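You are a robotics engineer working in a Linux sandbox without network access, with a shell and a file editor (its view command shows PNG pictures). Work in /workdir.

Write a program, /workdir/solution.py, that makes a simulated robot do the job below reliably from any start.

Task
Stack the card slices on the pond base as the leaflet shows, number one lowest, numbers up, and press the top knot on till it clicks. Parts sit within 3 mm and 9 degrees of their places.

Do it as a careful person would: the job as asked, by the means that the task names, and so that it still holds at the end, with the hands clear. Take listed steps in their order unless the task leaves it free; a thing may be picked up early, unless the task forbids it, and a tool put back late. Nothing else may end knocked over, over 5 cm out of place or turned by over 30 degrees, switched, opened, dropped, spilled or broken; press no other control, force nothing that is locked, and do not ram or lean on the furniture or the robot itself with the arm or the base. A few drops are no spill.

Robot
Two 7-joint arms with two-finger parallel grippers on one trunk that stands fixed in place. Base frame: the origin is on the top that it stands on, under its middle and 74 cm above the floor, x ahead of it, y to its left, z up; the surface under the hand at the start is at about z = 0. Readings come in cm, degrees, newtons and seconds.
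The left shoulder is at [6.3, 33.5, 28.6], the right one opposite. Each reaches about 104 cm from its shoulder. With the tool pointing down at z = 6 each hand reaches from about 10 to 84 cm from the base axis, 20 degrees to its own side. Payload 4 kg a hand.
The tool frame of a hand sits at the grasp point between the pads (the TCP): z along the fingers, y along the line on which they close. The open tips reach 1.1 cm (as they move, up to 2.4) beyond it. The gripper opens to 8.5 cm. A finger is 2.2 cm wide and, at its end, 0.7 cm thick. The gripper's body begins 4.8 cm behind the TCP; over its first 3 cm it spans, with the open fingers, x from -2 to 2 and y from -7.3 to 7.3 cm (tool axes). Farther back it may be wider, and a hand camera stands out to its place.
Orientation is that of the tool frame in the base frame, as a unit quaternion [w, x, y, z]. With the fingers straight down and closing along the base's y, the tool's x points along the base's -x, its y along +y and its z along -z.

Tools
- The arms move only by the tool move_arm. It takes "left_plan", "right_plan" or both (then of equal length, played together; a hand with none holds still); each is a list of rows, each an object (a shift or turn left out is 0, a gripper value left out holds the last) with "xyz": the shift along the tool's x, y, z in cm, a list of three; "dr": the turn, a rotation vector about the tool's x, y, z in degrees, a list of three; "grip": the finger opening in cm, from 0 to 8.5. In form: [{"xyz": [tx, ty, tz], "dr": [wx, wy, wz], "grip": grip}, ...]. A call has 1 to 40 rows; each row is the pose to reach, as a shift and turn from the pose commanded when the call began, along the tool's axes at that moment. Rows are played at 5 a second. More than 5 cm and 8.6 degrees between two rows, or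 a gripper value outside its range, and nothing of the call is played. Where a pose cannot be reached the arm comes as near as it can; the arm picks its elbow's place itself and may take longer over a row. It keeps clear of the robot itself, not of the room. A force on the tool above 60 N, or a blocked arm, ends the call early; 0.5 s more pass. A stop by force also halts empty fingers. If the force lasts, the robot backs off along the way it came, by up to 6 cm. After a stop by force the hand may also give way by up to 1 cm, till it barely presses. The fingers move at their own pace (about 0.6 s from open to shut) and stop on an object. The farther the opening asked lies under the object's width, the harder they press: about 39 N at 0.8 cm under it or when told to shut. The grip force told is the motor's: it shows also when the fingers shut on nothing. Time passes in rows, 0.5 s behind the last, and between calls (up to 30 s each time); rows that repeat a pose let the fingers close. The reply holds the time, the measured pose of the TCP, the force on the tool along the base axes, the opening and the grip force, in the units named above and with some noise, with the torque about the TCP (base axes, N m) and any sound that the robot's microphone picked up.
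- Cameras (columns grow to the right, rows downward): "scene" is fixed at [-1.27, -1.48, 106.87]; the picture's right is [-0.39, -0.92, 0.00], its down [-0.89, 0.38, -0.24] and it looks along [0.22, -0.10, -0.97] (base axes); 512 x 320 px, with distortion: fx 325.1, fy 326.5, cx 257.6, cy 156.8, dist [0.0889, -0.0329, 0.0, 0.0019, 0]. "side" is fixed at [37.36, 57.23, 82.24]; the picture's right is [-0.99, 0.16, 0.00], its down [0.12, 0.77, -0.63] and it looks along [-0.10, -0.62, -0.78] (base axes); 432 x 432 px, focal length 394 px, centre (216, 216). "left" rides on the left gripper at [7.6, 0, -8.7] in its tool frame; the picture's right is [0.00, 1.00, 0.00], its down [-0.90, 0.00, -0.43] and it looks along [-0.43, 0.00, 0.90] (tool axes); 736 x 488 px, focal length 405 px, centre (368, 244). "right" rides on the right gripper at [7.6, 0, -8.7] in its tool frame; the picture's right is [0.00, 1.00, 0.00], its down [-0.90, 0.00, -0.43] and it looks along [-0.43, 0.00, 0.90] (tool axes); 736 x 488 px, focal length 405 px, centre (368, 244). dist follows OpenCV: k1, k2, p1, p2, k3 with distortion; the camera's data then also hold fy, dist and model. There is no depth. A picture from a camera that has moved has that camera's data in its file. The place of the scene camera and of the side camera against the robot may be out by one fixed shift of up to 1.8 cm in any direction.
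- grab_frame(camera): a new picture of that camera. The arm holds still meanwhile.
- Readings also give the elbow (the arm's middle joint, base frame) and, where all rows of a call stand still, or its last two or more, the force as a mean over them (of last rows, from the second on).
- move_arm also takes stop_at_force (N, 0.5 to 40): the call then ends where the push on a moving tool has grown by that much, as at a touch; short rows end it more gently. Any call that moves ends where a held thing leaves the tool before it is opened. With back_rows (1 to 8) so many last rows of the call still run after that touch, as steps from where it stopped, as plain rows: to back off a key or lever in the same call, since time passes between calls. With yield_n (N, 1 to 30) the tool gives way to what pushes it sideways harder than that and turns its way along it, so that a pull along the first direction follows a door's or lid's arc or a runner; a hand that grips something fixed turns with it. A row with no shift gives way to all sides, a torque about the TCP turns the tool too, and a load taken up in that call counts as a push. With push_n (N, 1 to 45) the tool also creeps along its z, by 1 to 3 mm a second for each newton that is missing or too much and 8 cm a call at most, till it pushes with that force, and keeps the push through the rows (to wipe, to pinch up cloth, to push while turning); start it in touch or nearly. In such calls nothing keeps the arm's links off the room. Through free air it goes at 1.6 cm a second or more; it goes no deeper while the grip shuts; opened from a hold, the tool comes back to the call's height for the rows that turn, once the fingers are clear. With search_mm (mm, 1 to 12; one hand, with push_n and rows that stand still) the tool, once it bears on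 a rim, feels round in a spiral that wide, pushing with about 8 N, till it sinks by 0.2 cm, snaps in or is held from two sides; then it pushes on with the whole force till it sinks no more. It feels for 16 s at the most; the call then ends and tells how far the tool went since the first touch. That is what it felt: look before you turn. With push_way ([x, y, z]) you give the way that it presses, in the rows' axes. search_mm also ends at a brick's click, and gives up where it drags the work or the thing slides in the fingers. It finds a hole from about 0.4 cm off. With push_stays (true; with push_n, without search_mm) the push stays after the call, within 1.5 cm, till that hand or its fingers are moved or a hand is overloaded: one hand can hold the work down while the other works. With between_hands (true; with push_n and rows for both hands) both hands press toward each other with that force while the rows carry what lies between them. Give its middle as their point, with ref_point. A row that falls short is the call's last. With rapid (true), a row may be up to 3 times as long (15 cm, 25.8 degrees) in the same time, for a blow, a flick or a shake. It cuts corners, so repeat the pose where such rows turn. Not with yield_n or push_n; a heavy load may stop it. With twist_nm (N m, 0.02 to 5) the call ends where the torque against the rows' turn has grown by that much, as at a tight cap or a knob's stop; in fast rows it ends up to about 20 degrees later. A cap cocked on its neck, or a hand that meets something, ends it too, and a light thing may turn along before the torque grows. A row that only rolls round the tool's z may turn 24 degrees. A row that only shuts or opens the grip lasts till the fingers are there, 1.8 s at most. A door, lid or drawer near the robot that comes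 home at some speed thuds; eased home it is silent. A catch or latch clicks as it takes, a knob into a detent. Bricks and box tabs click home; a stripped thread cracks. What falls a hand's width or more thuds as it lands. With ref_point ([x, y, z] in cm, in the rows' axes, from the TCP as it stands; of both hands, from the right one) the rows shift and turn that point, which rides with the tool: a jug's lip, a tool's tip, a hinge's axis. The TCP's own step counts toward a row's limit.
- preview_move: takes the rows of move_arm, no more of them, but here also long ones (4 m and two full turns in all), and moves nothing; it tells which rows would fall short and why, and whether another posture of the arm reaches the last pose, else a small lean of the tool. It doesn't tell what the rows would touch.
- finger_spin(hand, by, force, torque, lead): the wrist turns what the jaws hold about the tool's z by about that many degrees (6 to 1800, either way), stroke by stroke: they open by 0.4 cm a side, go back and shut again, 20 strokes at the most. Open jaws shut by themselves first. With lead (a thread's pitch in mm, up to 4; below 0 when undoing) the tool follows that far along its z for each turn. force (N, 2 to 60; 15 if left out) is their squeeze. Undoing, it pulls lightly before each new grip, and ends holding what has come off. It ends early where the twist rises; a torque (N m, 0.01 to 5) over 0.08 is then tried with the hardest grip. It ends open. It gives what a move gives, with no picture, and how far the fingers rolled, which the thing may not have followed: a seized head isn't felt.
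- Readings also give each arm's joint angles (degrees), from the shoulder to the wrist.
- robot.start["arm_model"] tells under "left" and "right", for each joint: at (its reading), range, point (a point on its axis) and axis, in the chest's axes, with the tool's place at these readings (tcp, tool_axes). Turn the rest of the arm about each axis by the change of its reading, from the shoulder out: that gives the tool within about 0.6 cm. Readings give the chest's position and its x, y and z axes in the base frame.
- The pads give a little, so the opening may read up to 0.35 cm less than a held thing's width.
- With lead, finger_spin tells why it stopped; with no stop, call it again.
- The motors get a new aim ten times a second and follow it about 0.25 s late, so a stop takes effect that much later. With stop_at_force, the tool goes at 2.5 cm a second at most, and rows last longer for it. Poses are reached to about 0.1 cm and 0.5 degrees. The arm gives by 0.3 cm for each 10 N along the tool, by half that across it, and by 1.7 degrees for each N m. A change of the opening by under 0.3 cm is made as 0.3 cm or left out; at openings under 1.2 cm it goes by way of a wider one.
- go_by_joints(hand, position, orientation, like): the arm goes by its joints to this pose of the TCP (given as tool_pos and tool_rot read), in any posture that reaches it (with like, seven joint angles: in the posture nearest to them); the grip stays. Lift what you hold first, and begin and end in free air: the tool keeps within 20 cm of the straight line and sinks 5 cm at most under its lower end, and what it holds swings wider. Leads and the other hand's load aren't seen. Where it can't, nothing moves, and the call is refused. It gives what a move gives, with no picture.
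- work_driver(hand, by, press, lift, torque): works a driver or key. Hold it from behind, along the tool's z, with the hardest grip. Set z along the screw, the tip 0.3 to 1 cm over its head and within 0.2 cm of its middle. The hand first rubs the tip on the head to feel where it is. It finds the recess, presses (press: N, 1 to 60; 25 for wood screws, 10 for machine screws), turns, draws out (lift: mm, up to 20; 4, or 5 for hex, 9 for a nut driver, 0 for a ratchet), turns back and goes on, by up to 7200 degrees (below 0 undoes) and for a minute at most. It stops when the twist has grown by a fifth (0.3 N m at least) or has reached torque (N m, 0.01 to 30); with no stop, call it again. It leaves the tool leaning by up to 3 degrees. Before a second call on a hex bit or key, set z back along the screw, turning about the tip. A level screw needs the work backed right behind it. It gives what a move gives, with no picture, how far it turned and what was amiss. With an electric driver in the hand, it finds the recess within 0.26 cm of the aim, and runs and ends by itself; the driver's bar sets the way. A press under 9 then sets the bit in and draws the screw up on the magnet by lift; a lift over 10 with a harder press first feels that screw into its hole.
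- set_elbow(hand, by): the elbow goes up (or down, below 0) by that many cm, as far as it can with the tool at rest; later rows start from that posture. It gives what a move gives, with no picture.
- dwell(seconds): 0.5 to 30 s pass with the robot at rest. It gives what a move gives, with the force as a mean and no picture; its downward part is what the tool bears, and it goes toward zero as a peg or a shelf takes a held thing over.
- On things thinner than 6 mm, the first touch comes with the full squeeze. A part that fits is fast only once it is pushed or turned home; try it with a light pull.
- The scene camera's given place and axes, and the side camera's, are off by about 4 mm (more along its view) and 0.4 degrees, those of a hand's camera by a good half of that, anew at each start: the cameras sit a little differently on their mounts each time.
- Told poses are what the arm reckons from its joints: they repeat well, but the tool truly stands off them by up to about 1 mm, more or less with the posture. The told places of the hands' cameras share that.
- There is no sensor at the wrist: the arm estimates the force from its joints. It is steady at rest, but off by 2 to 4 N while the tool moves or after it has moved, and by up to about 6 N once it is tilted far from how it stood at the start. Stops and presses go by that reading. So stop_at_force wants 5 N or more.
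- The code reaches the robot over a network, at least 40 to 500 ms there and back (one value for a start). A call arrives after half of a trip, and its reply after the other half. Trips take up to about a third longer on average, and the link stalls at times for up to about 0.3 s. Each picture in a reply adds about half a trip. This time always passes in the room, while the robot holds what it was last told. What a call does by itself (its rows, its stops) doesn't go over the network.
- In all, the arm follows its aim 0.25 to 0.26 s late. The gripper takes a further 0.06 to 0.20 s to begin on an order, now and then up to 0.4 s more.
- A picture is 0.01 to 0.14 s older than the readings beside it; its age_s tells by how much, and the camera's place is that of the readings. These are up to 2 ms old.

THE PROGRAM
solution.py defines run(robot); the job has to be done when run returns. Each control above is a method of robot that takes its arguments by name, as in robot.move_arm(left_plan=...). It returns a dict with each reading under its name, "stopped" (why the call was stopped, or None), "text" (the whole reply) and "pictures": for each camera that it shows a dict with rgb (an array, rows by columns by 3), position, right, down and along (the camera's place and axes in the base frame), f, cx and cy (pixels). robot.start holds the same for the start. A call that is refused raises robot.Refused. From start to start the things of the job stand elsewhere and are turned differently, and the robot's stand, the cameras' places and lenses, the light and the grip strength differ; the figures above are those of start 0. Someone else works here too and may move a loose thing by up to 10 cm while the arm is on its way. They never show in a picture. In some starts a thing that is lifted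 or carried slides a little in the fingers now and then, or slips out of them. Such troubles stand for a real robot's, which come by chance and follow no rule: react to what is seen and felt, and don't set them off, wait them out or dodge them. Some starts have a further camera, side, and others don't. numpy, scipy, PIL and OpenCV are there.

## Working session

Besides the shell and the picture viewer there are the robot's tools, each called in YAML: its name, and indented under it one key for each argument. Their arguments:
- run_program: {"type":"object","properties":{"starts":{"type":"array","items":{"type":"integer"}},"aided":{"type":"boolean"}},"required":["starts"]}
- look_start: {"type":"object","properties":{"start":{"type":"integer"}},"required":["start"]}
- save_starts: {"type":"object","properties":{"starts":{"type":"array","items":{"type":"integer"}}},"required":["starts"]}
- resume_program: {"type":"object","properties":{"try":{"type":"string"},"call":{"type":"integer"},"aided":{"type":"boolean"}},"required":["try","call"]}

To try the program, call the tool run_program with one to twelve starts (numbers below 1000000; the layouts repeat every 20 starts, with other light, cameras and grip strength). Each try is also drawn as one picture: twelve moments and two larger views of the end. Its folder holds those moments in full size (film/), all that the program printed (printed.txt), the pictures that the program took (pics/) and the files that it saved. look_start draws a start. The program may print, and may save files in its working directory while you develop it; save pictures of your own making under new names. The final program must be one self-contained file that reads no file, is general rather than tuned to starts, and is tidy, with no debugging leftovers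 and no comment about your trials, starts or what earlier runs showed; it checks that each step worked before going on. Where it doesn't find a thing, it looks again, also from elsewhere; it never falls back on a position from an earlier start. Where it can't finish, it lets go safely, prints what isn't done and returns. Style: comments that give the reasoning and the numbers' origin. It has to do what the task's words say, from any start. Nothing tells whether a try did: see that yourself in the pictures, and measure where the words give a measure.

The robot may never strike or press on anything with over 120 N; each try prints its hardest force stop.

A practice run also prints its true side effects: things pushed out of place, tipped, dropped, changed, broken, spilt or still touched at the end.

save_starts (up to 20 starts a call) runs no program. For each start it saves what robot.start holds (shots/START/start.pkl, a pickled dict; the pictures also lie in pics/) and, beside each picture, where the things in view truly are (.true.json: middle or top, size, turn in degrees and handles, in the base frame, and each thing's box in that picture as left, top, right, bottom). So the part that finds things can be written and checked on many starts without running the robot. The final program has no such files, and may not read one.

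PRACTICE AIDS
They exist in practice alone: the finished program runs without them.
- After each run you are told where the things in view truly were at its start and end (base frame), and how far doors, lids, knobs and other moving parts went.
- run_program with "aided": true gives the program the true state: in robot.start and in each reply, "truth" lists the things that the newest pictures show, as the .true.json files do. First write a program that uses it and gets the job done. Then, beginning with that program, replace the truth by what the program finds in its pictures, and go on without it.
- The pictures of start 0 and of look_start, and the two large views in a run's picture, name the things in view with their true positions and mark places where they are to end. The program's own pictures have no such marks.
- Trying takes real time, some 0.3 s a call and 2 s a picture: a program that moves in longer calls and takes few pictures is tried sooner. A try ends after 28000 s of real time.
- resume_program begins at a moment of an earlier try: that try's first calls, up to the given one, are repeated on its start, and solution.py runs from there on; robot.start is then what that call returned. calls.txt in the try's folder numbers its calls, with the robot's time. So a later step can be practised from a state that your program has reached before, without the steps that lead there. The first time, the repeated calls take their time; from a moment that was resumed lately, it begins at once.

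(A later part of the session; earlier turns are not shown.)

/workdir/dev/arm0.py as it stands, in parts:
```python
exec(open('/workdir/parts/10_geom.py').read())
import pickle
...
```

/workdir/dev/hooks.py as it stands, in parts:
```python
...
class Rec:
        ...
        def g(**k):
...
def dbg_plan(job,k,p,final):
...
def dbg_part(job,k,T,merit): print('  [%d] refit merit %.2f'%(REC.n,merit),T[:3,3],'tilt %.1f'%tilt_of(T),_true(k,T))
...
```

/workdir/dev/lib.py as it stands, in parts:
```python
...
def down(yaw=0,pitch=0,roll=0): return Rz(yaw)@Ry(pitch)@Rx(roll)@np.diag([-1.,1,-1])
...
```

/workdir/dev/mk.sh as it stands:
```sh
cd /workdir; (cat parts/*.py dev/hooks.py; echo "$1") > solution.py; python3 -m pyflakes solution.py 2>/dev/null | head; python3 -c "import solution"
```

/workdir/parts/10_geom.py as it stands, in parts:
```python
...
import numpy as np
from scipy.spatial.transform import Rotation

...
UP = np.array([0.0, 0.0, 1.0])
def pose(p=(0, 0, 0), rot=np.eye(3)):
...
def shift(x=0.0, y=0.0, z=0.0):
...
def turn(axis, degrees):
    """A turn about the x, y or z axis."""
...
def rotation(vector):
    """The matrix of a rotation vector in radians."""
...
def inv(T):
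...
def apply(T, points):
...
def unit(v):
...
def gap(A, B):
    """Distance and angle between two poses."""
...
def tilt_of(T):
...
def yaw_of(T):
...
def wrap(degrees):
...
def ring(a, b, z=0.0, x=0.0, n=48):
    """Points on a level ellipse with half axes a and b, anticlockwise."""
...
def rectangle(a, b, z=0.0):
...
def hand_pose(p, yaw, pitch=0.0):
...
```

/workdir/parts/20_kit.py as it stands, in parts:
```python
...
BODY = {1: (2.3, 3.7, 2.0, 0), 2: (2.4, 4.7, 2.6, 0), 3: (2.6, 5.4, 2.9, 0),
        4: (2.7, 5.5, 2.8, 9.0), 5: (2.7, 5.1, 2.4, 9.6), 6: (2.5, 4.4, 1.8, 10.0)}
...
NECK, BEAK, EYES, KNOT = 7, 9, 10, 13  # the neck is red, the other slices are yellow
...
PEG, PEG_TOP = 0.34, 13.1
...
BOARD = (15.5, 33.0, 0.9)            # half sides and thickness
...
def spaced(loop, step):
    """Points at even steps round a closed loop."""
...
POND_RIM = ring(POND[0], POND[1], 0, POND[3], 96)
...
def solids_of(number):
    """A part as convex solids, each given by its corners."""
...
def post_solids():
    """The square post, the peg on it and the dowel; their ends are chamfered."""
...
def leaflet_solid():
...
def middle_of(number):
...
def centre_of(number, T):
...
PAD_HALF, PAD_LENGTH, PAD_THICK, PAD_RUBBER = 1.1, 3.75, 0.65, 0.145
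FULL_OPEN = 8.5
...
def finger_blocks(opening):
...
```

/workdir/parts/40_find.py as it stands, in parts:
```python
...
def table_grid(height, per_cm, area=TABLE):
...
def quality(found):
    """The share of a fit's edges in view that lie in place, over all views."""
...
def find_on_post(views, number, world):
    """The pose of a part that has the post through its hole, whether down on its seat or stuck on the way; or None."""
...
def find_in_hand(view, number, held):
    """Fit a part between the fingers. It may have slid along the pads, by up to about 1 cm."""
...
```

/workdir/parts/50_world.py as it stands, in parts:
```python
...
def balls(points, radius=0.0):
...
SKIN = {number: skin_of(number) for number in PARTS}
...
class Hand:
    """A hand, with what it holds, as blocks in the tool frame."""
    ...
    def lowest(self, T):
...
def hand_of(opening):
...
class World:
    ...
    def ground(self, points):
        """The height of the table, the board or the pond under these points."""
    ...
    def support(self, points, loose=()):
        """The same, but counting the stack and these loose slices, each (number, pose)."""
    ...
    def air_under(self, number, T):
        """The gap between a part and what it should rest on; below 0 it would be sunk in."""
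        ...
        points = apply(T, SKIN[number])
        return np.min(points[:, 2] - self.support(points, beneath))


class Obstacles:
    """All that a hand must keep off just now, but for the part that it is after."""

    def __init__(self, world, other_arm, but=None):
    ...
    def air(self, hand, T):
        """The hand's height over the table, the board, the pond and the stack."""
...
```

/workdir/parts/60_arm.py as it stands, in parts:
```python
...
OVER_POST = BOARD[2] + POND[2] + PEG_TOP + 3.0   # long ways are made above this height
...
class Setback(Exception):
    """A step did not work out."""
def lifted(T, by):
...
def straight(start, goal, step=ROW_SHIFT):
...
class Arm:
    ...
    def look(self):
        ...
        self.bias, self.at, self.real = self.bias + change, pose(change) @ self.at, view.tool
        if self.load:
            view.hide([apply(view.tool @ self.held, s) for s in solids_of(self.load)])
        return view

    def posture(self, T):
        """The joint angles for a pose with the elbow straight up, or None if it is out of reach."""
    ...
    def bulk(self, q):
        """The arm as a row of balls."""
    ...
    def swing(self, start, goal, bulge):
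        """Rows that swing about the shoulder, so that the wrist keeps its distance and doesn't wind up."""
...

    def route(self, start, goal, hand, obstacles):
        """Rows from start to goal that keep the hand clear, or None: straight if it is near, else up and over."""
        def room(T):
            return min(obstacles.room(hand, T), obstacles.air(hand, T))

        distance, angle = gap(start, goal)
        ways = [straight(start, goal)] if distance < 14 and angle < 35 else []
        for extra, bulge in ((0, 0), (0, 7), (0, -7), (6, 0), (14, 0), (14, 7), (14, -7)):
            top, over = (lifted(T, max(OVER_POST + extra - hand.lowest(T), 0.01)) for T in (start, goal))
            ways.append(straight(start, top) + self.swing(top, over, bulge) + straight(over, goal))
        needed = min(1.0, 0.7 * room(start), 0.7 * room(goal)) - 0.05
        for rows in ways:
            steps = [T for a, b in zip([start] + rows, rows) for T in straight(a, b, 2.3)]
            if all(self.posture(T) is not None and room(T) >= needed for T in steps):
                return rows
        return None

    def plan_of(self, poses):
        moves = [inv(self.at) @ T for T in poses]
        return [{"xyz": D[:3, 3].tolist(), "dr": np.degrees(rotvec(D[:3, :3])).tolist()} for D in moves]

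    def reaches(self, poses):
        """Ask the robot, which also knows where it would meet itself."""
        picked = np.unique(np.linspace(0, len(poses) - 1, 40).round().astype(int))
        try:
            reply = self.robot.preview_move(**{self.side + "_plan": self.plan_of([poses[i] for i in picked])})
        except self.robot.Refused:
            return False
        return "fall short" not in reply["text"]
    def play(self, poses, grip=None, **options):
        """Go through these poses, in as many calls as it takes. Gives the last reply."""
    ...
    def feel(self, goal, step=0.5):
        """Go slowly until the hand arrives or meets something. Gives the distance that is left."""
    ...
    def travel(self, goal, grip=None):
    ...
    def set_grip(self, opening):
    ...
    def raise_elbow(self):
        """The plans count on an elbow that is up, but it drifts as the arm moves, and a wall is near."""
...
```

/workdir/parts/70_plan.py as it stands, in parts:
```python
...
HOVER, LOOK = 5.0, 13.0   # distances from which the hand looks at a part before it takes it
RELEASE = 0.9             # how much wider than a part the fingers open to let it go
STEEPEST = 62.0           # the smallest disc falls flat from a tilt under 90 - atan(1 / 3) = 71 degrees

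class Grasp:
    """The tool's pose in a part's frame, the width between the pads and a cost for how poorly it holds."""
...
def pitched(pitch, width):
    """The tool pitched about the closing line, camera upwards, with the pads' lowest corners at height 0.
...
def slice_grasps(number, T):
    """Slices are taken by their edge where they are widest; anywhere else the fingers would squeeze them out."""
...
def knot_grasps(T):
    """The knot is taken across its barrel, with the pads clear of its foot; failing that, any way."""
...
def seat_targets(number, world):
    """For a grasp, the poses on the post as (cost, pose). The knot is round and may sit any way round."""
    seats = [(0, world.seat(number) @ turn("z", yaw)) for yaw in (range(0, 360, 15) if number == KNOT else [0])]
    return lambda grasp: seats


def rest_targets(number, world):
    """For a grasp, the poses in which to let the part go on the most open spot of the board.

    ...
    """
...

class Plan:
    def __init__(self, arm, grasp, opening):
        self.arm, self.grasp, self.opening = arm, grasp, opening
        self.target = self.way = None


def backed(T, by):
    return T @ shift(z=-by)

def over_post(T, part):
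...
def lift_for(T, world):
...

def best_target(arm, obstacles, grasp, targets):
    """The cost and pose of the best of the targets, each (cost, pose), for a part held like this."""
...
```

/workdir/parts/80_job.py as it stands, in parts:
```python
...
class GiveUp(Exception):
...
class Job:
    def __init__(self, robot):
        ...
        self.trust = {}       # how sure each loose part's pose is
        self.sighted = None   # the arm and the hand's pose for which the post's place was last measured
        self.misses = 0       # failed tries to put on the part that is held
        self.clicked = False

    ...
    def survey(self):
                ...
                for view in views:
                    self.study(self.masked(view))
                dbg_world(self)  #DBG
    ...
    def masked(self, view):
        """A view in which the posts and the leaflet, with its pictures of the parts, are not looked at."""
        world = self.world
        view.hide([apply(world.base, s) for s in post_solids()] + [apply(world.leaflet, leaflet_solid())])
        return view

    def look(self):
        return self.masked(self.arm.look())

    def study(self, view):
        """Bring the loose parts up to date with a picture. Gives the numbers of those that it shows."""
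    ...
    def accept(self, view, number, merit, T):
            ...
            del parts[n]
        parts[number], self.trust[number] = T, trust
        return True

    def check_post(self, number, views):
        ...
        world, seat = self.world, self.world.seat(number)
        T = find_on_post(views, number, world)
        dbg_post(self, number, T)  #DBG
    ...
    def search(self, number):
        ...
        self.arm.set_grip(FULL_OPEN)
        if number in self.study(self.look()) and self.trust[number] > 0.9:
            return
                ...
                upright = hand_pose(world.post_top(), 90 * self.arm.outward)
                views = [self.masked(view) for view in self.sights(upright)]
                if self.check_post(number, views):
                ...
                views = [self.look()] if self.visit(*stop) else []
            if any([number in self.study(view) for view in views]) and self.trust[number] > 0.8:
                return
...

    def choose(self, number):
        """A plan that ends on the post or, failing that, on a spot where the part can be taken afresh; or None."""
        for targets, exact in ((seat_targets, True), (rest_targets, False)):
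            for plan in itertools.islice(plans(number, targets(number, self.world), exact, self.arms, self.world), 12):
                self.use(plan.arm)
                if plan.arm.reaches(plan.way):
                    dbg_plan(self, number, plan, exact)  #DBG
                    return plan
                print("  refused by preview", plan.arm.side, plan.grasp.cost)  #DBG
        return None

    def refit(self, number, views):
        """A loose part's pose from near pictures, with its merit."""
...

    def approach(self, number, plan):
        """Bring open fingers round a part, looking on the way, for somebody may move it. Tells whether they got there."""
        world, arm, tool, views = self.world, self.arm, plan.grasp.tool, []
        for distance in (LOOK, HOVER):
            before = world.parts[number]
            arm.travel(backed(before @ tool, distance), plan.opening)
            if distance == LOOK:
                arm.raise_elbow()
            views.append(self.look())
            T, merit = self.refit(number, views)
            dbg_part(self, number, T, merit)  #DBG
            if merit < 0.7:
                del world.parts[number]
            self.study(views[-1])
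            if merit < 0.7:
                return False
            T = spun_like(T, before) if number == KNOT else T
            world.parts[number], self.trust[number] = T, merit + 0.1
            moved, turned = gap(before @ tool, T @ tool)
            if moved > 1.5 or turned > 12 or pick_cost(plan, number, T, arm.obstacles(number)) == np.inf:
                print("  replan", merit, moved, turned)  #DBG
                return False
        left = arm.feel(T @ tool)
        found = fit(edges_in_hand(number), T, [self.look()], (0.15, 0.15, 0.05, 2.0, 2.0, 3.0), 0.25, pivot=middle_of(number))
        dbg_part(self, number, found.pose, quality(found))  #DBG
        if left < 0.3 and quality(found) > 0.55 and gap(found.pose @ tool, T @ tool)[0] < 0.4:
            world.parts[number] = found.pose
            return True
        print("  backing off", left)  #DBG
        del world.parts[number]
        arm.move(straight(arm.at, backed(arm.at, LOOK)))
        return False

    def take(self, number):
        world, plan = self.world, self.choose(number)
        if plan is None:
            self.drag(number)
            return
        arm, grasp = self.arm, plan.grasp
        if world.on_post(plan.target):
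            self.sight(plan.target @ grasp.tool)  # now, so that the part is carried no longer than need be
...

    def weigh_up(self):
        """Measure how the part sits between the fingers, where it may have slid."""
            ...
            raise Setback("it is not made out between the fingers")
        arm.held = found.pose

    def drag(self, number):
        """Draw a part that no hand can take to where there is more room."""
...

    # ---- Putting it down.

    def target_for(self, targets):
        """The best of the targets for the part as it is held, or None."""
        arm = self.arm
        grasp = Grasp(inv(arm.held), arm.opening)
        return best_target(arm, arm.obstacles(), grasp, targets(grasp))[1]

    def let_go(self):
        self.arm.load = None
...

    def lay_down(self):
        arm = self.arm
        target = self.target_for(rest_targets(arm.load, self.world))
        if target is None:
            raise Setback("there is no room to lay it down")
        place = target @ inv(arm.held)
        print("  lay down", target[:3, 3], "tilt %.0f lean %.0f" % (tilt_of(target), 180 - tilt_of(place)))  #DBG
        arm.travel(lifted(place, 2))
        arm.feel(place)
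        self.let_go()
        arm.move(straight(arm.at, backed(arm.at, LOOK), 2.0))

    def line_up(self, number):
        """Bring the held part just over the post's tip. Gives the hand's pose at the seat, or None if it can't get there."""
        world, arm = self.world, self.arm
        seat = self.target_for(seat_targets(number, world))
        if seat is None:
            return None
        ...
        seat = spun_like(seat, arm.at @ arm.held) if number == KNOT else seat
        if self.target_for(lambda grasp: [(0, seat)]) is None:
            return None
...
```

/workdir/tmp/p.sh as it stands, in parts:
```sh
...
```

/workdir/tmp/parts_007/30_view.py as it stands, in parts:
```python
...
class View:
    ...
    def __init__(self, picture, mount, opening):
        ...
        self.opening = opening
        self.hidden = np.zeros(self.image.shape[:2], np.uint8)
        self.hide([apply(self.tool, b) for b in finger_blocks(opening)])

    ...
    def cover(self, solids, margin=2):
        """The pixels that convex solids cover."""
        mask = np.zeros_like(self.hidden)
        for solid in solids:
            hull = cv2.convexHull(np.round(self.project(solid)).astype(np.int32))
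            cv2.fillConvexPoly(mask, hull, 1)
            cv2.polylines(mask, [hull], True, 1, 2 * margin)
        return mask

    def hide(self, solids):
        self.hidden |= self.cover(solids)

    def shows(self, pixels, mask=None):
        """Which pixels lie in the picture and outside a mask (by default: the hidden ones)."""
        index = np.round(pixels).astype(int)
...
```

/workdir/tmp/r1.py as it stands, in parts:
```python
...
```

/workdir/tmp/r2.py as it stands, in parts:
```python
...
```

```bash
cd /workdir; cp -r parts tmp/parts_008; python3 - <<'E'
import re
def sub(f,a,b,n=1):
    s=open('parts/'+f).read(); assert s.count(a)>=1,(f,a); assert n==0 or s.count(a)==n,(f,a,s.count(a)); open('parts/'+f,'w').write(s.replace(a,b))
# 1 clipping
sub('30_view.py','''        for solid in solids:
            hull = cv2.convexHull(np.round(self.project(solid)).astype(np.int32))
            cv2.fillConvexPoly(mask, hull, 1)
            cv2.polylines(mask, [hull], True, 1, 2 * margin)
        return mask
''','''        for solid in solids:
            depth = (solid - self.eye) @ self.camera[:3, 2] - 1.0  # what is nearer than 1 cm is cut off
            ahead, behind = solid[depth > 0], solid[depth <= 0]
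            if len(ahead):
                share = depth[depth > 0, None] / (depth[depth > 0, None] - depth[depth <= 0])
                cuts = ahead[:, None] + share[..., None] * (behind - ahead[:, None])
                hull = cv2.convexHull(np.round(self.project(np.r_[ahead, cuts.reshape(-1, 3)])).astype(np.int32))
                cv2.fillConvexPoly(mask, hull, 1)
                cv2.polylines(mask, [hull], True, 1, 2 * margin)
        return mask
''')
# 2 settle
sub('50_world.py','''        return np.min(points[:, 2] - self.support(points, beneath))
''','''        return np.min(points[:, 2] - self.support(points, beneath))

    def note(self, number, T):
        """Enter a loose part. Its height is seen only to some millimetres, so it is set on what bears it."""
        self.parts[number] = shift(z=-np.clip(self.air_under(number, T), -0.6, 0.6)) @ T
''')
# 3 route
s=open('parts/60_arm.py').read()
a=s.index('    def route('); b=s.index('    def plan_of(')
s=s[:a]+'''    def route(self, start, goal, hand, obstacles):
        """Rows from start to goal that keep the hand clear, or None: straight if it is near, else up and over."""
        def room(T):
            return min(obstacles.room(hand, T), obstacles.air(hand, T))

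        def is_clear(first, rows):
            steps = [T for a, b in zip([first] + rows, rows) for T in straight(a, b, 2.3)]
            return all(self.posture(T) is not None and room(T) >= needed for T in steps)

        def way_up(T, extra):
            """A pose at travelling height, right over T or else aslant."""
            rise = max(OVER_POST + extra - hand.lowest(T), 0.01)
            tops = (pose(rise * slant) @ T for slant in [UP, *ring(0.3, 0.3, 1, n=8), *ring(0.7, 0.7, 1, n=8)])
            return next((top for top in tops if is_clear(T, straight(T, top))), None)

        needed = min(1.0, 0.7 * room(start), 0.7 * room(goal)) - 0.05
        distance, angle = gap(start, goal)
        if distance < 14 and angle < 35 and is_clear(start, straight(start, goal)):
            return straight(start, goal)
        for extra in (0, 6, 14):
            top, over = way_up(start, extra), way_up(goal, extra)
            for bulge in (0, 7, -7) if top is not None and over is not None else ():
                rows = self.swing(top, over, bulge)
                if is_clear(top, rows):
                    return straight(start, top) + rows + straight(over, goal)
        return None

'''+s[b:]
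open('parts/60_arm.py','w').write(s)

s=open('parts/70_plan.py').read()
a=s.index('def rest_targets('); b=s.index('class Plan:')
s=s[:a]+'''def clutter(world, but):
    """The places, seen from above, of all that a part should keep away from if it is to be easy to take."""
    things = [apply(T, SKIN[number][::4]) for number, T in world.parts.items() if number != but]
    things += [apply(world.base, spaced(share * POND_RIM, 1.0)) for share in (1.0, 0.6, 0.2)]
    things += [apply(world.board, spaced(rectangle(*BOARD), 1.0)), apply(world.leaflet, spaced(leaflet_solid()[4:], 1.0))]
    return cKDTree(np.concatenate(things)[:, :2])


def fallen(number, T):
    """Where a tilted slice comes to lie: it tips over about its lowest edge."""
    skin = apply(T, SKIN[number])
    edge = pose(skin[np.argmin(skin[:, 2])])
    level = rotation(unit(np.cross(T[:3, 2], UP)) * np.radians(tilt_of(T)))
    return T if number == KNOT else edge @ pose(rot=level) @ inv(edge) @ T


def rest_targets(number, world):
    """For a grasp, the poses in which to let the part go on the most open spots within easy reach.

    A slice that lay face down is stood on its edge and a little beyond, so that it falls face up.
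    """
    near, grid = clutter(world, number), table_grid(0, 1, (24, 46, -38, 39)).reshape(-1, 3)
    grid[:, 2] = world.ground(grid)
    worth = np.minimum(near.query(grid[:, :2])[0], 9) - 0.08 * np.linalg.norm(grid - world.base[:3, 3], axis=1)
    spots = []
    for _ in range(4):
        spots.append((worth.max(), grid[np.argmax(worth)]))
        worth[np.linalg.norm(grid - spots[-1][1], axis=1) < 10] = -np.inf

    def targets(grasp):
        leans = []
        for pitch in range(-70, 71, 5):
            T = hand_pose((0, 0, 0), 0, pitch) @ inv(grasp.tool)
            tilt = min(tilt_of(T), abs(tilt_of(T) - 90)) if number == KNOT else tilt_of(T)
            bottom = apply(T, SKIN[number])[:, 2].min()
            drop = max(bottom - hand_of(grasp.width).lowest(T @ grasp.tool), 0) + 0.1
            if tilt < STEEPEST and drop < 4:
                T = shift(*-centre_of(number, fallen(number, T))[:2], drop - bottom) @ T
                leans.append((0.1 * tilt + 2 * drop + 0.03 * abs(pitch), T, fallen(number, T)))
        found = []
        for (cost, T, flat), (value, spot), yaw in itertools.product(
                sorted(leans, key=lambda lean: lean[0])[:5], spots, range(0, 360, 30)):
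            move = pose(spot) @ turn("z", yaw)
            room = near.query(apply(move @ flat, SKIN[number][::8])[:, :2])[0].min()
            # A long slice is easiest to put on if it already points the right way.
            askew = abs(wrap(yaw_of(move @ flat) - yaw_of(world.base))) * (number in BODY)
            if room > 0.6:
                found.append((cost + 0.4 * (spots[0][0] - value) + 2 * max(2.5 - room, 0) + 0.01 * askew, move @ T))
        return sorted(found, key=lambda target: target[0])
    return targets


'''+s[b:]
a=s.index('class Plan:'); b=s.index('def backed(')
s=s[:a]+'''class Plan:
    def __init__(self, arm, grasp, opening, final):
        self.arm, self.grasp, self.opening = arm, grasp, opening
        self.final = final   # whether it ends on the post
        self.target = self.way = None


'''+s[b:]
a=s.index('def best_target(')
s=s[:a]+'''def best_target(arm, obstacles, grasp, targets, short=0.0):
    """The cost and pose of the best of the targets, each (cost, pose), if the hand may stop so far short of it."""
    best, hands = (np.inf, None), (hand_of(grasp.width + RELEASE), hand_of(grasp.width))
    for cost, T in targets:
        if cost < best[0]:
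            cost += pose_cost(arm, obstacles, hands, lifted(T @ grasp.tool, short), [over_post(T @ grasp.tool, T)])
            if cost < best[0]:
                best = (cost, T)
    return best


def plans(number, final, arms, world, tried):
    """Ways to take a loose part to the post or to an open spot, the best first. Tried picks, each (arm, pose), cost extra."""
    T, targets = world.parts[number], (seat_targets if final else rest_targets)(number, world)
    grasps = [g for g in (knot_grasps(T) if number == KNOT else slice_grasps(number, T)) if g.exact or not final]
    obstacles = {arm: Obstacles(world, arm.other.bulk(arm.other.posture(arm.other.park)), number) for arm in arms}
    queue = []
    for arm in arms:
        for grasp in grasps:
            pick = T @ grasp.tool
            if pick[2, 2] < -0.35:  # the hand comes from above
                # Other things equal, the nearer arm, and a hand that need not turn far.
                cost = grasp.cost - 0.03 * arm.outward * T[1, 3] + 0.005 * gap(arm.at, pick)[1]
                cost += 3 * sum(by is arm and np.less(gap(P, pick), (1.5, 14)).all() for by, P in tried)
                for slack, extra in ((1.6, 0), (0.7, 2)):
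                    queue.append((cost + extra, len(queue), Plan(arm, grasp, min(grasp.width + slack, FULL_OPEN), final)))
    heapq.heapify(queue)
    while queue:  # the costs that take long to work out are added only to plans that still lead
        cost, index, plan = heapq.heappop(queue)
        arm, grasp = plan.arm, plan.grasp
        if plan.target is None:
            cost += pick_cost(plan, number, T, obstacles[arm])
            if cost < np.inf:
                extra, plan.target = best_target(arm, obstacles[arm], grasp, targets(grasp))
                if plan.target is not None:
                    heapq.heappush(queue, (cost + extra, index, plan))
            continue
        pick, place = T @ grasp.tool, plan.target @ grasp.tool
        there = arm.route(arm.at, backed(pick, LOOK), hand_of(max(plan.opening, arm.opening)), obstacles[arm])
        on = there and arm.route(lifted(pick, lift_for(T, world)), over_post(place, plan.target),
                                 Hand(grasp.width, number, inv(grasp.tool)), obstacles[arm])
        if on:
            plan.way = there + straight(there[-1], pick) + on + straight(on[-1], place)
            yield plan


def nudges(number, points, arms, world):
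    """Ways to push the part at these points into the open with the shut fingers, as (arm, from, to), the best first."""
    near, shut = clutter(world, number), [hand_of(0)]
    obstacles = {arm: Obstacles(world, arm.other.bulk(arm.other.posture(arm.other.park)), number) for arm in arms}
    low, high, middle = points[:, 2].min(), points[:, 2].max(), points.mean(0)
    options = []
    for way in ring(1, 1, n=16):
        rooms = [np.minimum(near.query((points + far * way)[:, :2])[0], 3) for far in (1, 2, 3, NUDGE)]
        cost = 0.25 * np.linalg.norm((middle + NUDGE * way - EASY_REACH)[:2]) - sum(r.min() + r.mean() for r in rooms)
        # The pond is loose, and must not be pushed along with it.
        ahead = np.concatenate([points + far * way for far in (1, 2, 3, NUDGE)])
        if (world.support(ahead) - ahead[:, 2]).max() > BOARD[2] + 0.1:
            continue
        for height in np.linspace(low + 0.3, high - 0.5, 3):
            met = points[(points[:, 2] > height) & (points[:, 2] < height + PAD_LENGTH)]
            aim = np.r_[met[:, :2].mean(0), height]
            aside = abs((met - aim) @ np.cross(way, UP))
            behind = ((met - aim) @ way)[aside < aside.min() + PAD_HALF].min() - 2.0
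            for arm, flip, pitch in itertools.product(arms, (90, -90), (0, -20, 20, 40)):
                start = pose(aim + behind * way) @ turn("z", np.degrees(np.arctan2(way[1], way[0])) + flip) @ pitched(pitch, 0)
                extra = height - low + 0.05 * abs(pitch) - 0.03 * arm.outward * middle[1]
                options.append((cost + extra, arm, start, pose((NUDGE + 1.3) * way) @ start))
    for _, arm, start, end in sorted(options, key=lambda option: option[0]):
        if (all(pose_cost(arm, obstacles[arm], shut, T, [backed(T, HOVER)]) < 8 for T in [start] + straight(start, end, 1.5))
                and min(shut[0].room(T, balls(points)) for T in (start, backed(start, HOVER / 2))) > 0.2):
            yield arm, start, end
'''
s=s.replace('''STEEPEST = 62.0 ''','''NUDGE = 4.0               # how far a part that can't be taken is pushed: the room that a finger needs, and some
EASY_REACH = np.array([36.0, 0.0, 0.0])
STEEPEST = 62.0 ''')
open('parts/70_plan.py','w').write(s)
sub('10_geom.py','from scipy.spatial.transform import Rotation','from scipy.spatial import cKDTree\nfrom scipy.spatial.transform import Rotation')

f='80_job.py'
sub(f,'''        self.misses = 0       # failed tries to put on the part that is held
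''','''        self.tried = []       # the picks so far for the part that is next, each (arm, pose)
        self.misses = 0       # failed tries to put on the part that is held
''')
sub(f,'''        """A view in which the posts and the leaflet, with its pictures of the parts, are not looked at."""
        world = self.world
        view.hide([apply(world.base, s) for s in post_solids()] + [apply(world.leaflet, leaflet_solid())])
        return view

    def look(self):
        return self.masked(self.arm.look())

''','''        """The view without the posts and the leaflet, which has pictures of the parts."""
        world = self.world
        return view.without([apply(world.base, s) for s in post_solids()] + [apply(world.leaflet, leaflet_solid())])

''')
sub('30_view.py','''    def hide(self, solids):
        self.hidden |= self.cover(solids)
''','''    def without(self, solids):
        view = copy.copy(self)
        view.hidden = self.hidden | self.cover(solids)
        return view
''')
sub('30_view.py','''        self.hide([apply(self.tool, b) for b in finger_blocks(opening)])''','''        self.hidden = self.cover([apply(self.tool, b) for b in finger_blocks(opening)])''')
sub('30_view.py','''        self.hidden = np.zeros(self.image.shape[:2], np.uint8)
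''','')
sub('30_view.py','''        mask = np.zeros_like(self.hidden)
        for solid''','''        mask = np.zeros(self.image.shape[:2], np.uint8)
        for solid''')
sub('60_arm.py','''        if self.load:
            view.hide([apply(view.tool @ self.held, s) for s in solids_of(self.load)])
        return view
''','''        return view.without([apply(view.tool @ self.held, s) for s in solids_of(self.load)]) if self.load else view
''')
sub(f,'self.study(self.masked(view))','self.study(view)')
sub(f,'''        world = self.world
        self.trust = {''','''        world, view = self.world, self.masked(view)
        self.trust = {''')
sub(f,'''        parts[number], self.trust[number] = T, trust
''','''        self.world.note(number, T)
        self.trust[number] = trust
''')
sub(f,'T = find_on_post(views, number, world)','T = find_on_post([view.without([apply(world.base, s) for s in post_solids()]) for view in views], number, world)')
sub(f,'views = [self.masked(view) for view in self.sights(upright)]','views = self.sights(upright)')
sub(f,'self.look()','self.arm.look()',0)
s=open('parts/'+f).read()
a=s.index('    def choose('); b=s.index('    def refit(')
s=s[:a]+'''    def choose(self, number):
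        """A plan that ends on the post or, failing that, on a spot where the part can be taken afresh; or None."""
        for final in (True, False):
            for plan in itertools.islice(plans(number, final, self.arms, self.world, self.tried), 12):
                self.use(plan.arm)
                if plan.arm.reaches(plan.way):
                    dbg_plan(self, number, plan, final)  #DBG
                    return plan
                print("  refused by preview", plan.arm.side, plan.grasp.cost)  #DBG
        return None

'''+s[b:]
a=s.index('    def approach('); b=s.index('    def weigh_up(')
s=s[:a]+'''    def approach(self, number, plan):
        """Bring open fingers round a part, looking on the way, for somebody may move it. Gives its pose, or None."""
        world, arm, tool, views = self.world, self.arm, plan.grasp.tool, []
        for distance in (LOOK, HOVER):
            before = world.parts[number]
            arm.travel(backed(before @ tool, distance), plan.opening)
            if distance == LOOK:
                arm.raise_elbow()
            views.append(arm.look())
            T, merit = self.refit(number, views)
            dbg_part(self, number, T, merit)  #DBG
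            if merit < 0.7:
                del world.parts[number]
            self.study(views[-1])
            if merit < 0.7:
                return None
            T = spun_like(T, before) if number == KNOT else T
            world.note(number, T)
            self.trust[number] = merit + 0.1
            moved, turned = gap(before @ tool, T @ tool)
            if moved > 1.5 or turned > 12 or pick_cost(plan, number, world.parts[number], arm.obstacles(number)) == np.inf:
                print("  replan", merit, moved, turned)  #DBG
                return None
        left = arm.feel(T @ tool)
        found = fit(edges_in_hand(number), T, [arm.look()], (0.15, 0.15, 0.05, 2.0, 2.0, 3.0), 0.25, pivot=middle_of(number))
        dbg_part(self, number, found.pose, quality(found))  #DBG
        del world.parts[number]
        if left < 0.3 and quality(found) > 0.55 and gap(found.pose @ tool, T @ tool)[0] < 0.4:
            return found.pose
        print("  backing off", left)  #DBG
        arm.move(straight(arm.at, backed(arm.at, LOOK)))
        return None

    def take(self, number):
        world = self.world
        here = centre_of(number, world.parts[number])
        plan = self.choose(number) if sum(np.linalg.norm(P[:3, 3] - here) < 3.5 for _, P in self.tried) < 5 else None
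        if plan is None:
            self.nudge(number, apply(world.parts[number], SKIN[number]))
            return
        arm, grasp = self.arm, plan.grasp
        self.tried.append((arm, world.parts[number] @ grasp.tool))
        if plan.final:
            self.sight(plan.target @ grasp.tool)  # now, so that the part is carried no longer than need be
        T = self.approach(number, plan) if number in world.parts else None
        if T is None:
            return
        arm.set_grip(grasp.width - SQUEEZE)
        print("  grip", number, "width %.2f opening %.2f" % (grasp.width, arm.opening), arm.squeeze, arm.force)  #DBG
        if arm.squeeze < 3 or abs(arm.opening - grasp.width) > 0.7:
            raise Setback("the fingers did not close on it")
        arm.load, arm.held = number, inv(arm.real) @ T
        self.misses = 0 if plan.final else 3
        arm.rise(lift_for(T, world), 1.7)
        self.weigh_up()

'''+s[b:]
a=s.index('    def drag('); b=s.index('    # ---- Putting it down.')
s=s[:a]+'''    def nudge(self, number, points):
        """Push a part that no hand can take to where it lies flat and has more room."""
        for arm, start, end in itertools.islice(nudges(number, points, self.arms, self.world), 12):
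            self.use(arm)
            rows = arm.route(arm.at, backed(start, HOVER), hand_of(arm.opening), arm.obstacles())
            if rows and arm.reaches(rows + [start, end]):
                print("  nudge", arm.side, start[:3, 3], end[:3, 3])  #DBG
                arm.move(rows, 0)
                self.world.parts.pop(number, None)
                self.tried = []
                if arm.feel(start) < 0.3:
                    arm.feel(end)
                print("  nudged", arm.real[:3, 3], arm.force)  #DBG
                arm.play(straight(arm.at, backed(arm.at, LOOK)))
                return
        raise GiveUp(f"no hand can get at {name_of(number)}")

'''+s[b:]
a=s.index('    def target_for('); b=s.index('    def let_go(')
s=s[:a]+'''    def target_for(self, targets):
        """The best of the targets for the part as it is held, or None. If a finger lands first, it drops the last 2 mm."""
        arm = self.arm
        return best_target(arm, arm.obstacles(), Grasp(inv(arm.held), arm.opening), targets, 0.2)[1]

'''+s[b:]
a=s.index('    def lay_down('); b=s.index('    def line_up(')
s=s[:a]+'''    def lay_down(self):
        arm = self.arm
        targets = rest_targets(arm.load, self.world)(Grasp(inv(arm.held), arm.opening))
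        while (target := self.target_for(targets)) is not None:
            place = target @ inv(arm.held)
            rows = arm.route(arm.at, lifted(place, 2), Hand(arm.opening, arm.load, arm.held), arm.obstacles())
            if rows and arm.reaches(rows + [place]):
                print("  lay down", target[:3, 3], "tilt %.0f lean %.0f" % (tilt_of(target), 180 - tilt_of(place)))  #DBG
                arm.move(rows)
                arm.feel(place)
                self.let_go()
                arm.move(straight(arm.at, backed(arm.at, LOOK), 2.0))
                return
            targets = [(cost, T) for cost, T in targets if not np.less(gap(T, target), (5, 40)).all()]
        raise Setback("there is no room to lay it down")

'''+s[b:]
s=s.replace("seat = self.target_for(seat_targets(number, world))","seat = self.target_for(seat_targets(number, world)(None))")
s=s.replace("if self.target_for(lambda grasp: [(0, seat)]) is None:","if self.target_for([(0, seat)]) is None:")
s=s.replace('''        self.sighted = None
        for _ in range(MOST_STEPS):''','''        self.sighted, self.tried = None, []
        for _ in range(MOST_STEPS):''')
open('parts/'+f,'w').write(s)
E
grep -n "hide(\|masked\|seat_targets" parts/* dev/*.py tmp/plan1.py; cat tmp/plan1.py
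```

```text
parts/70_plan.py:81:def seat_targets(number, world):
parts/70_plan.py:188:    T, targets = world.parts[number], (seat_targets if final else rest_targets)(number, world)
parts/80_job.py:90:    def masked(self, view):
parts/80_job.py:97:        world, view = self.world, self.masked(view)
parts/80_job.py:320:        seat = self.target_for(seat_targets(number, world)(None))
tmp/plan1.py:24:            T=w.parts[k]; p=next(plans(k,seat_targets(k,w),True,(L,Rr),w),None); tag=''
exec(open('/workdir/dev/load.py').read())
TT=pickle.load(open('tmp/T.pkl','rb'))
class R: pass
exec(open('tmp/why.py').read())
def tilt_pose(k,t,w,rng=None):
    # tilt direction unknown: choose the one that rests best
    best=None
    for way in range(0,360,5):
        if k==13:
            T=pose(t['centre'])@turn('z',t['yaw']+90)@turn('y',t['tilt'])@shift(z=-1.1); return T
        xs=np.concatenate(solids_of(k))[:,0]
        T=pose(t['centre'])@turn('z',way)@turn('y',t['tilt'])@turn('z',t['yaw']-way)@shift(-(xs.min()+xs.max())/2,0,-.5)
        P=apply(T,SKIN[k]); a=P[:,2]-w.ground(P); c=abs(a.min())+abs(P[:,2].min())*(t['tilt']>0)
        if best is None or c<best[0]: best=(c,T)
    return best[1]
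for i in range(int(sys.argv[1]),20,2):
    r=R(); r.start=pickle.load(open('shots/%d/start.pkl'%i,'rb')); w=true_world(TT[i])
    L,Rr=Arm(r,'left',w),Arm(r,'right',w); L.other=Rr; Rr.other=L
    for A in (L,Rr): A.at=A.park; A.joints=A.posture(A.park)
    w.parts={k:tilt_pose(k,TT[i][k],w) for k in range(1,14) if k in TT[i]}
    out=[]; t0=time.time()
    for k in range(1,14):
        if k in w.parts:
            T=w.parts[k]; p=next(plans(k,seat_targets(k,w),True,(L,Rr),w),None); tag=''
            if p is None: p=next(plans(k,rest_targets(k,w),False,(L,Rr),w),None); tag='RELAY'
            if p is None: out.append('%d:NONE'%k)
            else:
                pk=T@p.grasp.tool; pl=p.target@p.grasp.tool
                out.append('%d:%s%s%.0f/%.0f/%.0f'%(k,tag,p.arm.side[0].upper(),p.grasp.cost,180-tilt_of(pk),180-tilt_of(pl))+('n' if p.opening-p.grasp.width<1 else ''))
            del w.parts[k]
        w.stack=k
    print(i,' '.join(out),'%.0fs'%(time.time()-t0),flush=True)
```

```bash
cd /workdir; python3 - <<'E'
def sub(f,a,b,n=1):
    s=open(f).read(); assert s.count(a)>=1,(f,a); assert n==0 or s.count(a)==n,(f,a,s.count(a)); open(f,'w').write(s.replace(a,b))
sub('parts/70_plan.py','''    """For a grasp, the poses on the post as (cost, pose). The knot is round and may sit any way round."""
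    seats = [(0, world.seat(number) @ turn("z", yaw)) for yaw in (range(0, 360, 15) if number == KNOT else [0])]
    return lambda grasp: seats
''','''    """The poses on the post as (cost, pose). The knot is round and may sit any way round."""
    return [(0, world.seat(number) @ turn("z", yaw)) for yaw in (range(0, 360, 15) if number == KNOT else [0])]
''')
sub('parts/70_plan.py','''    T, targets = world.parts[number], (seat_targets if final else rest_targets)(number, world)
''','''    T, seats, rests = world.parts[number], seat_targets(number, world), rest_targets(number, world)
''')
sub('parts/70_plan.py','grasp, targets(grasp))\n                if plan','grasp, seats if final else rests(grasp))\n                if plan')
sub('parts/80_job.py','seat_targets(number, world)(None)','seat_targets(number, world)')
sub('parts/80_job.py','''        self.weigh_up()
        seat = spun_like''','''        view = self.weigh_up()
        found = fit(base_edges(world.stack), world.base, [view], (0.1, 0.1, 0.1, 0.1, 0.1, 0.5), 0.2, 3, pivot=PEG_TOP * UP)
        print("  base check %.2f" % quality(found), found.seen, (found.pose - world.base)[:3, 3])  #DBG
        seat = spun_like''')
sub('parts/80_job.py','''        arm = self.arm
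        found = find_in_hand(arm.look().from_tool(), arm.load, arm.held)''','''        arm = self.arm
        view = arm.look()
        found = find_in_hand(view.from_tool(), arm.load, arm.held)''')
sub('parts/80_job.py','''        arm.held = found.pose
''','''        arm.held = found.pose
        return view
''')
sub('tmp/plan1.py',"p=next(plans(k,seat_targets(k,w),True,(L,Rr),w),None)","w.note(k,T); p=next(plans(k,True,(L,Rr),w,[]),None)")
sub('tmp/plan1.py',"plans(k,rest_targets(k,w),False,(L,Rr),w)","plans(k,False,(L,Rr),w,[])")
sub('tmp/plan1.py',"if p is None: out.append('%d:NONE'%k)","if p is None: out.append('%d:NONE%s'%(k,next(nudges(k,apply(T,SKIN[k]),(L,Rr),w),None) is not None))")
E
time bash tmp/p.sh; awk '{print $1,$NF}' tmp/o0 tmp/o1 | tr '\n' ' '
```

```text
0 3:RELAYL1/10/10
1 
2 
3 
4 13:RELAYL4/0/5 7s
5 13:RELAYR7/15/10 9s
6 
7 13:RELAYL7/15/20 8s
8 
9 
10 2:NONETrue
11 
12 
13 
14 
15 6:RELAYR15/18/10n
16 13:RELAYR9/30/25 11s
17 13:RELAYL9/30/20 9s
18 13:RELAYR3/12/10 4s
19 
0 5s 2 4s 4 7s 6 7s 8 4s 10 7s 12 4s 14 4s 16 11s 18 4s 1 4s 3 5s 5 9s 7 8s 9 4s 11 4s 13 4s 15 6s 17 9s 19 4s 
real	0m59.950s
user	1m56.238s
sys	0m1.286s
```

```bash
cd /workdir; export OMP_NUM_THREADS=1; python3 tmp/why2.py 0 3 | cut -c1-140 | head -30; python3 tmp/why2.py 0 1 | cut -c1-140 | head -30
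```

```text
part 3 [ 17.4 -19.9   0.9] yaw -90 tilt 0 up [0. 0. 1.] base [22.9 -3.2  3.1] leaf [47.25 -6.  ] board [27.4 -6. ]
l c0.6 z [ 0.    0.17 -0.98] x [-0.  -1.  -0.2] strain 0.0 air 0.18 room [-1.3 -2.8 -4.6 -4.5] seat 8.3
l c3.4 z [ 0.    0.17 -0.98] x [-0.  -1.  -0.2] strain 0.0 air 0.38 room [-1.4 -2.9 -4.8 -4.6] seat 4.5
l c0.0 z [ 0.  0. -1.] x [-0. -1.  0.] strain 0.0 air 0.18 room [1.4 0.9 0.5 0.5] seat inf
l c2.8 z [ 0.  0. -1.] x [-0. -1.  0.] strain 0.0 air 0.38 room [1.3 0.9 0.4 0.4] seat inf
l c0.6 z [-0.   -0.17 -0.98] x [-0.  -1.   0.2] strain 0.0 air 0.18 room [2. 2. 2. 2.] seat inf
l c3.4 z [-0.   -0.17 -0.98] x [-0.  -1.   0.2] strain 0.0 air 0.38 room [2. 2. 2. 2.] seat inf
l c1.2 z [-0.   -0.34 -0.94] x [-0.  -0.9  0.3] strain 0.7 air 0.18 room [2. 2. 2. 2.] seat inf
l c4.0 z [-0.   -0.34 -0.94] x [-0.  -0.9  0.3] strain 0.6 air 0.38 room [2. 2. 2. 2.] seat inf
l c1.8 z [-0.   -0.5  -0.87] x [-0.  -0.9  0.5] strain 2.1 air 0.18 room [2. 2. 2. 2.] seat inf
l c4.6 z [-0.   -0.5  -0.87] x [-0.  -0.9  0.5] strain 2.1 air 0.38 room [2. 2. 2. 2.] seat inf
l c2.4 z [-0.   -0.64 -0.77] x [-0.  -0.8  0.6] strain 3.2 air 0.18 room [1.9 2.  2.  2. ] seat inf
l c5.2 z [-0.   -0.64 -0.77] x [-0.  -0.8  0.6] strain 3.2 air 0.38 room [2. 2. 2. 2.] seat inf
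r c1.8 z [ 0.   -0.5  -0.87] x [-0.   0.9 -0.5] strain 0.3 air 0.18 room [2. 2. 2. 2.] seat inf
r c4.6 z [ 0.   -0.5  -0.87] x [-0.   0.9 -0.5] strain 0.3 air 0.38 room [2. 2. 2. 2.] seat inf
part 1 [17.4 12.3  0.9] yaw -90 tilt 0 up [0. 0. 1.] base [22.9 -3.2  3.1] leaf [47.25 -6.  ] board [27.4 -6. ]
l c0.0 z [ 0.  0. -1.] x [-0.  1.  0.] strain 5.4 air 0.18 room [2. 2. 2. 2.] seat inf
l c2.8 z [ 0.  0. -1.] x [-0.  1.  0.] strain 5.4 air 0.38 room [2. 2. 2. 2.] seat inf
l c1.8 z [ 0.    0.5  -0.87] x [-0.  -0.9 -0.5] strain 0.0 air 0.18 room [0.3 1.4 2.  2. ] seat 0.0
l c4.6 z [ 0.    0.5  -0.87] x [-0.  -0.9 -0.5] strain 0.0 air 0.38 room [0.3 1.4 2.  2. ] seat 0.0
l c1.2 z [ 0.    0.34 -0.94] x [-0.  -0.9 -0.3] strain 0.0 air 0.18 room [0.4 2.  2.  2. ] seat inf
l c4.0 z [ 0.    0.34 -0.94] x [-0.  -0.9 -0.3] strain 0.0 air 0.38 room [0.5 2.  2.  2. ] seat inf
l c0.6 z [ 0.    0.17 -0.98] x [-0.  -1.  -0.2] strain 0.0 air 0.18 room [2. 2. 2. 2.] seat inf
l c3.4 z [ 0.    0.17 -0.98] x [-0.  -1.  -0.2] strain 0.0 air 0.38 room [2. 2. 2. 2.] seat inf
l c0.0 z [ 0.  0. -1.] x [-0. -1.  0.] strain 2.6 air 0.18 room [2. 2. 2. 2.] seat inf
l c2.8 z [ 0.  0. -1.] x [-0. -1.  0.] strain 2.5 air 0.38 room [2. 2. 2. 2.] seat inf
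r c1.8 z [ 0.   -0.5  -0.87] x [-0.   0.9 -0.5] strain 0.4 air 0.18 room [-0.2 -1.4 -3.6 -2.6] seat inf
r c4.6 z [ 0.   -0.5  -0.87] x [-0.   0.9 -0.5] strain 0.4 air 0.38 room [-0.3 -1.5 -3.7 -2.5] seat inf
r c1.2 z [ 0.   -0.34 -0.94] x [-0.   0.9 -0.3] strain 0.0 air 0.18 room [ 2.   0.2 -2.8  1.3] seat inf
r c4.0 z [ 0.   -0.34 -0.94] x [-0.   0.9 -0.3] strain 0.0 air 0.38 room [ 2.   0.2 -2.8  1.3] seat inf
r c0.6 z [ 0.   -0.17 -0.98] x [-0.   1.  -0.2] strain 0.0 air 0.18 room [2. 2. 2. 2.] seat inf
r c3.4 z [ 0.   -0.17 -0.98] x [-0.   1.  -0.2] strain 0.0 air 0.38 room [2. 2. 2. 2.] seat inf
r c0.0 z [ 0.  0. -1.] x [-0.  1.  0.] strain 0.0 air 0.18 room [2. 2. 2. 2.] seat inf
r c2.8 z [ 0.  0. -1.] x [-0.  1.  0.] strain 0.0 air 0.38 room [2. 2. 2. 2.] seat inf
r c0.6 z [-0.    0.17 -0.98] x [-0.   1.   0.2] strain 0.5 air 0.18 room [2. 2. 2. 2.] seat 9.2
r c3.4 z [-0.    0.17 -0.98] x [-0.   1.   0.2] strain 0.5 air 0.38 room [2. 2. 2. 2.] seat 6.5
r c1.2 z [-0.    0.34 -0.94] x [-0.   0.9  0.3] strain 1.9 air 0.18 room [2. 2. 2. 2.] seat inf
r c4.0 z [-0.    0.34 -0.94] x [-0.   0.9  0.3] strain 1.9 air 0.38 room [2. 2. 2. 2.] seat inf
r c1.8 z [-0.    0.5  -0.87] x [-0.   0.9  0.5] strain 3.5 air 0.18 room [1.2 1.4 2.  2. ] seat inf
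r c4.6 z [-0.    0.5  -0.87] x [-0.   0.9  0.5] strain 3.4 air 0.38 room [1.3 1.4 2.  2. ] seat inf
r c1.2 z [ 0.    0.34 -0.94] x [-0.  -0.9 -0.3] strain 5.6 air 0.18 room [0.4 2.  2.  2. ] seat inf
r c4.0 z [ 0.    0.34 -0.94] x [-0.  -0.9 -0.3] strain 5.6 air 0.38 room [0.5 2.  2.  2. ] seat inf
r c0.6 z [ 0.    0.17 -0.98] x [-0.  -1.  -0.2] strain 3.9 air 0.18 room [2. 2. 2. 2.] seat inf
r c3.4 z [ 0.    0.17 -0.98] x [-0.  -1.  -0.2] strain 3.9 air 0.38 room [2. 2. 2. 2.] seat inf
```

```bash
cd /workdir; bash dev/mk.sh
```

```text
(no output)
```

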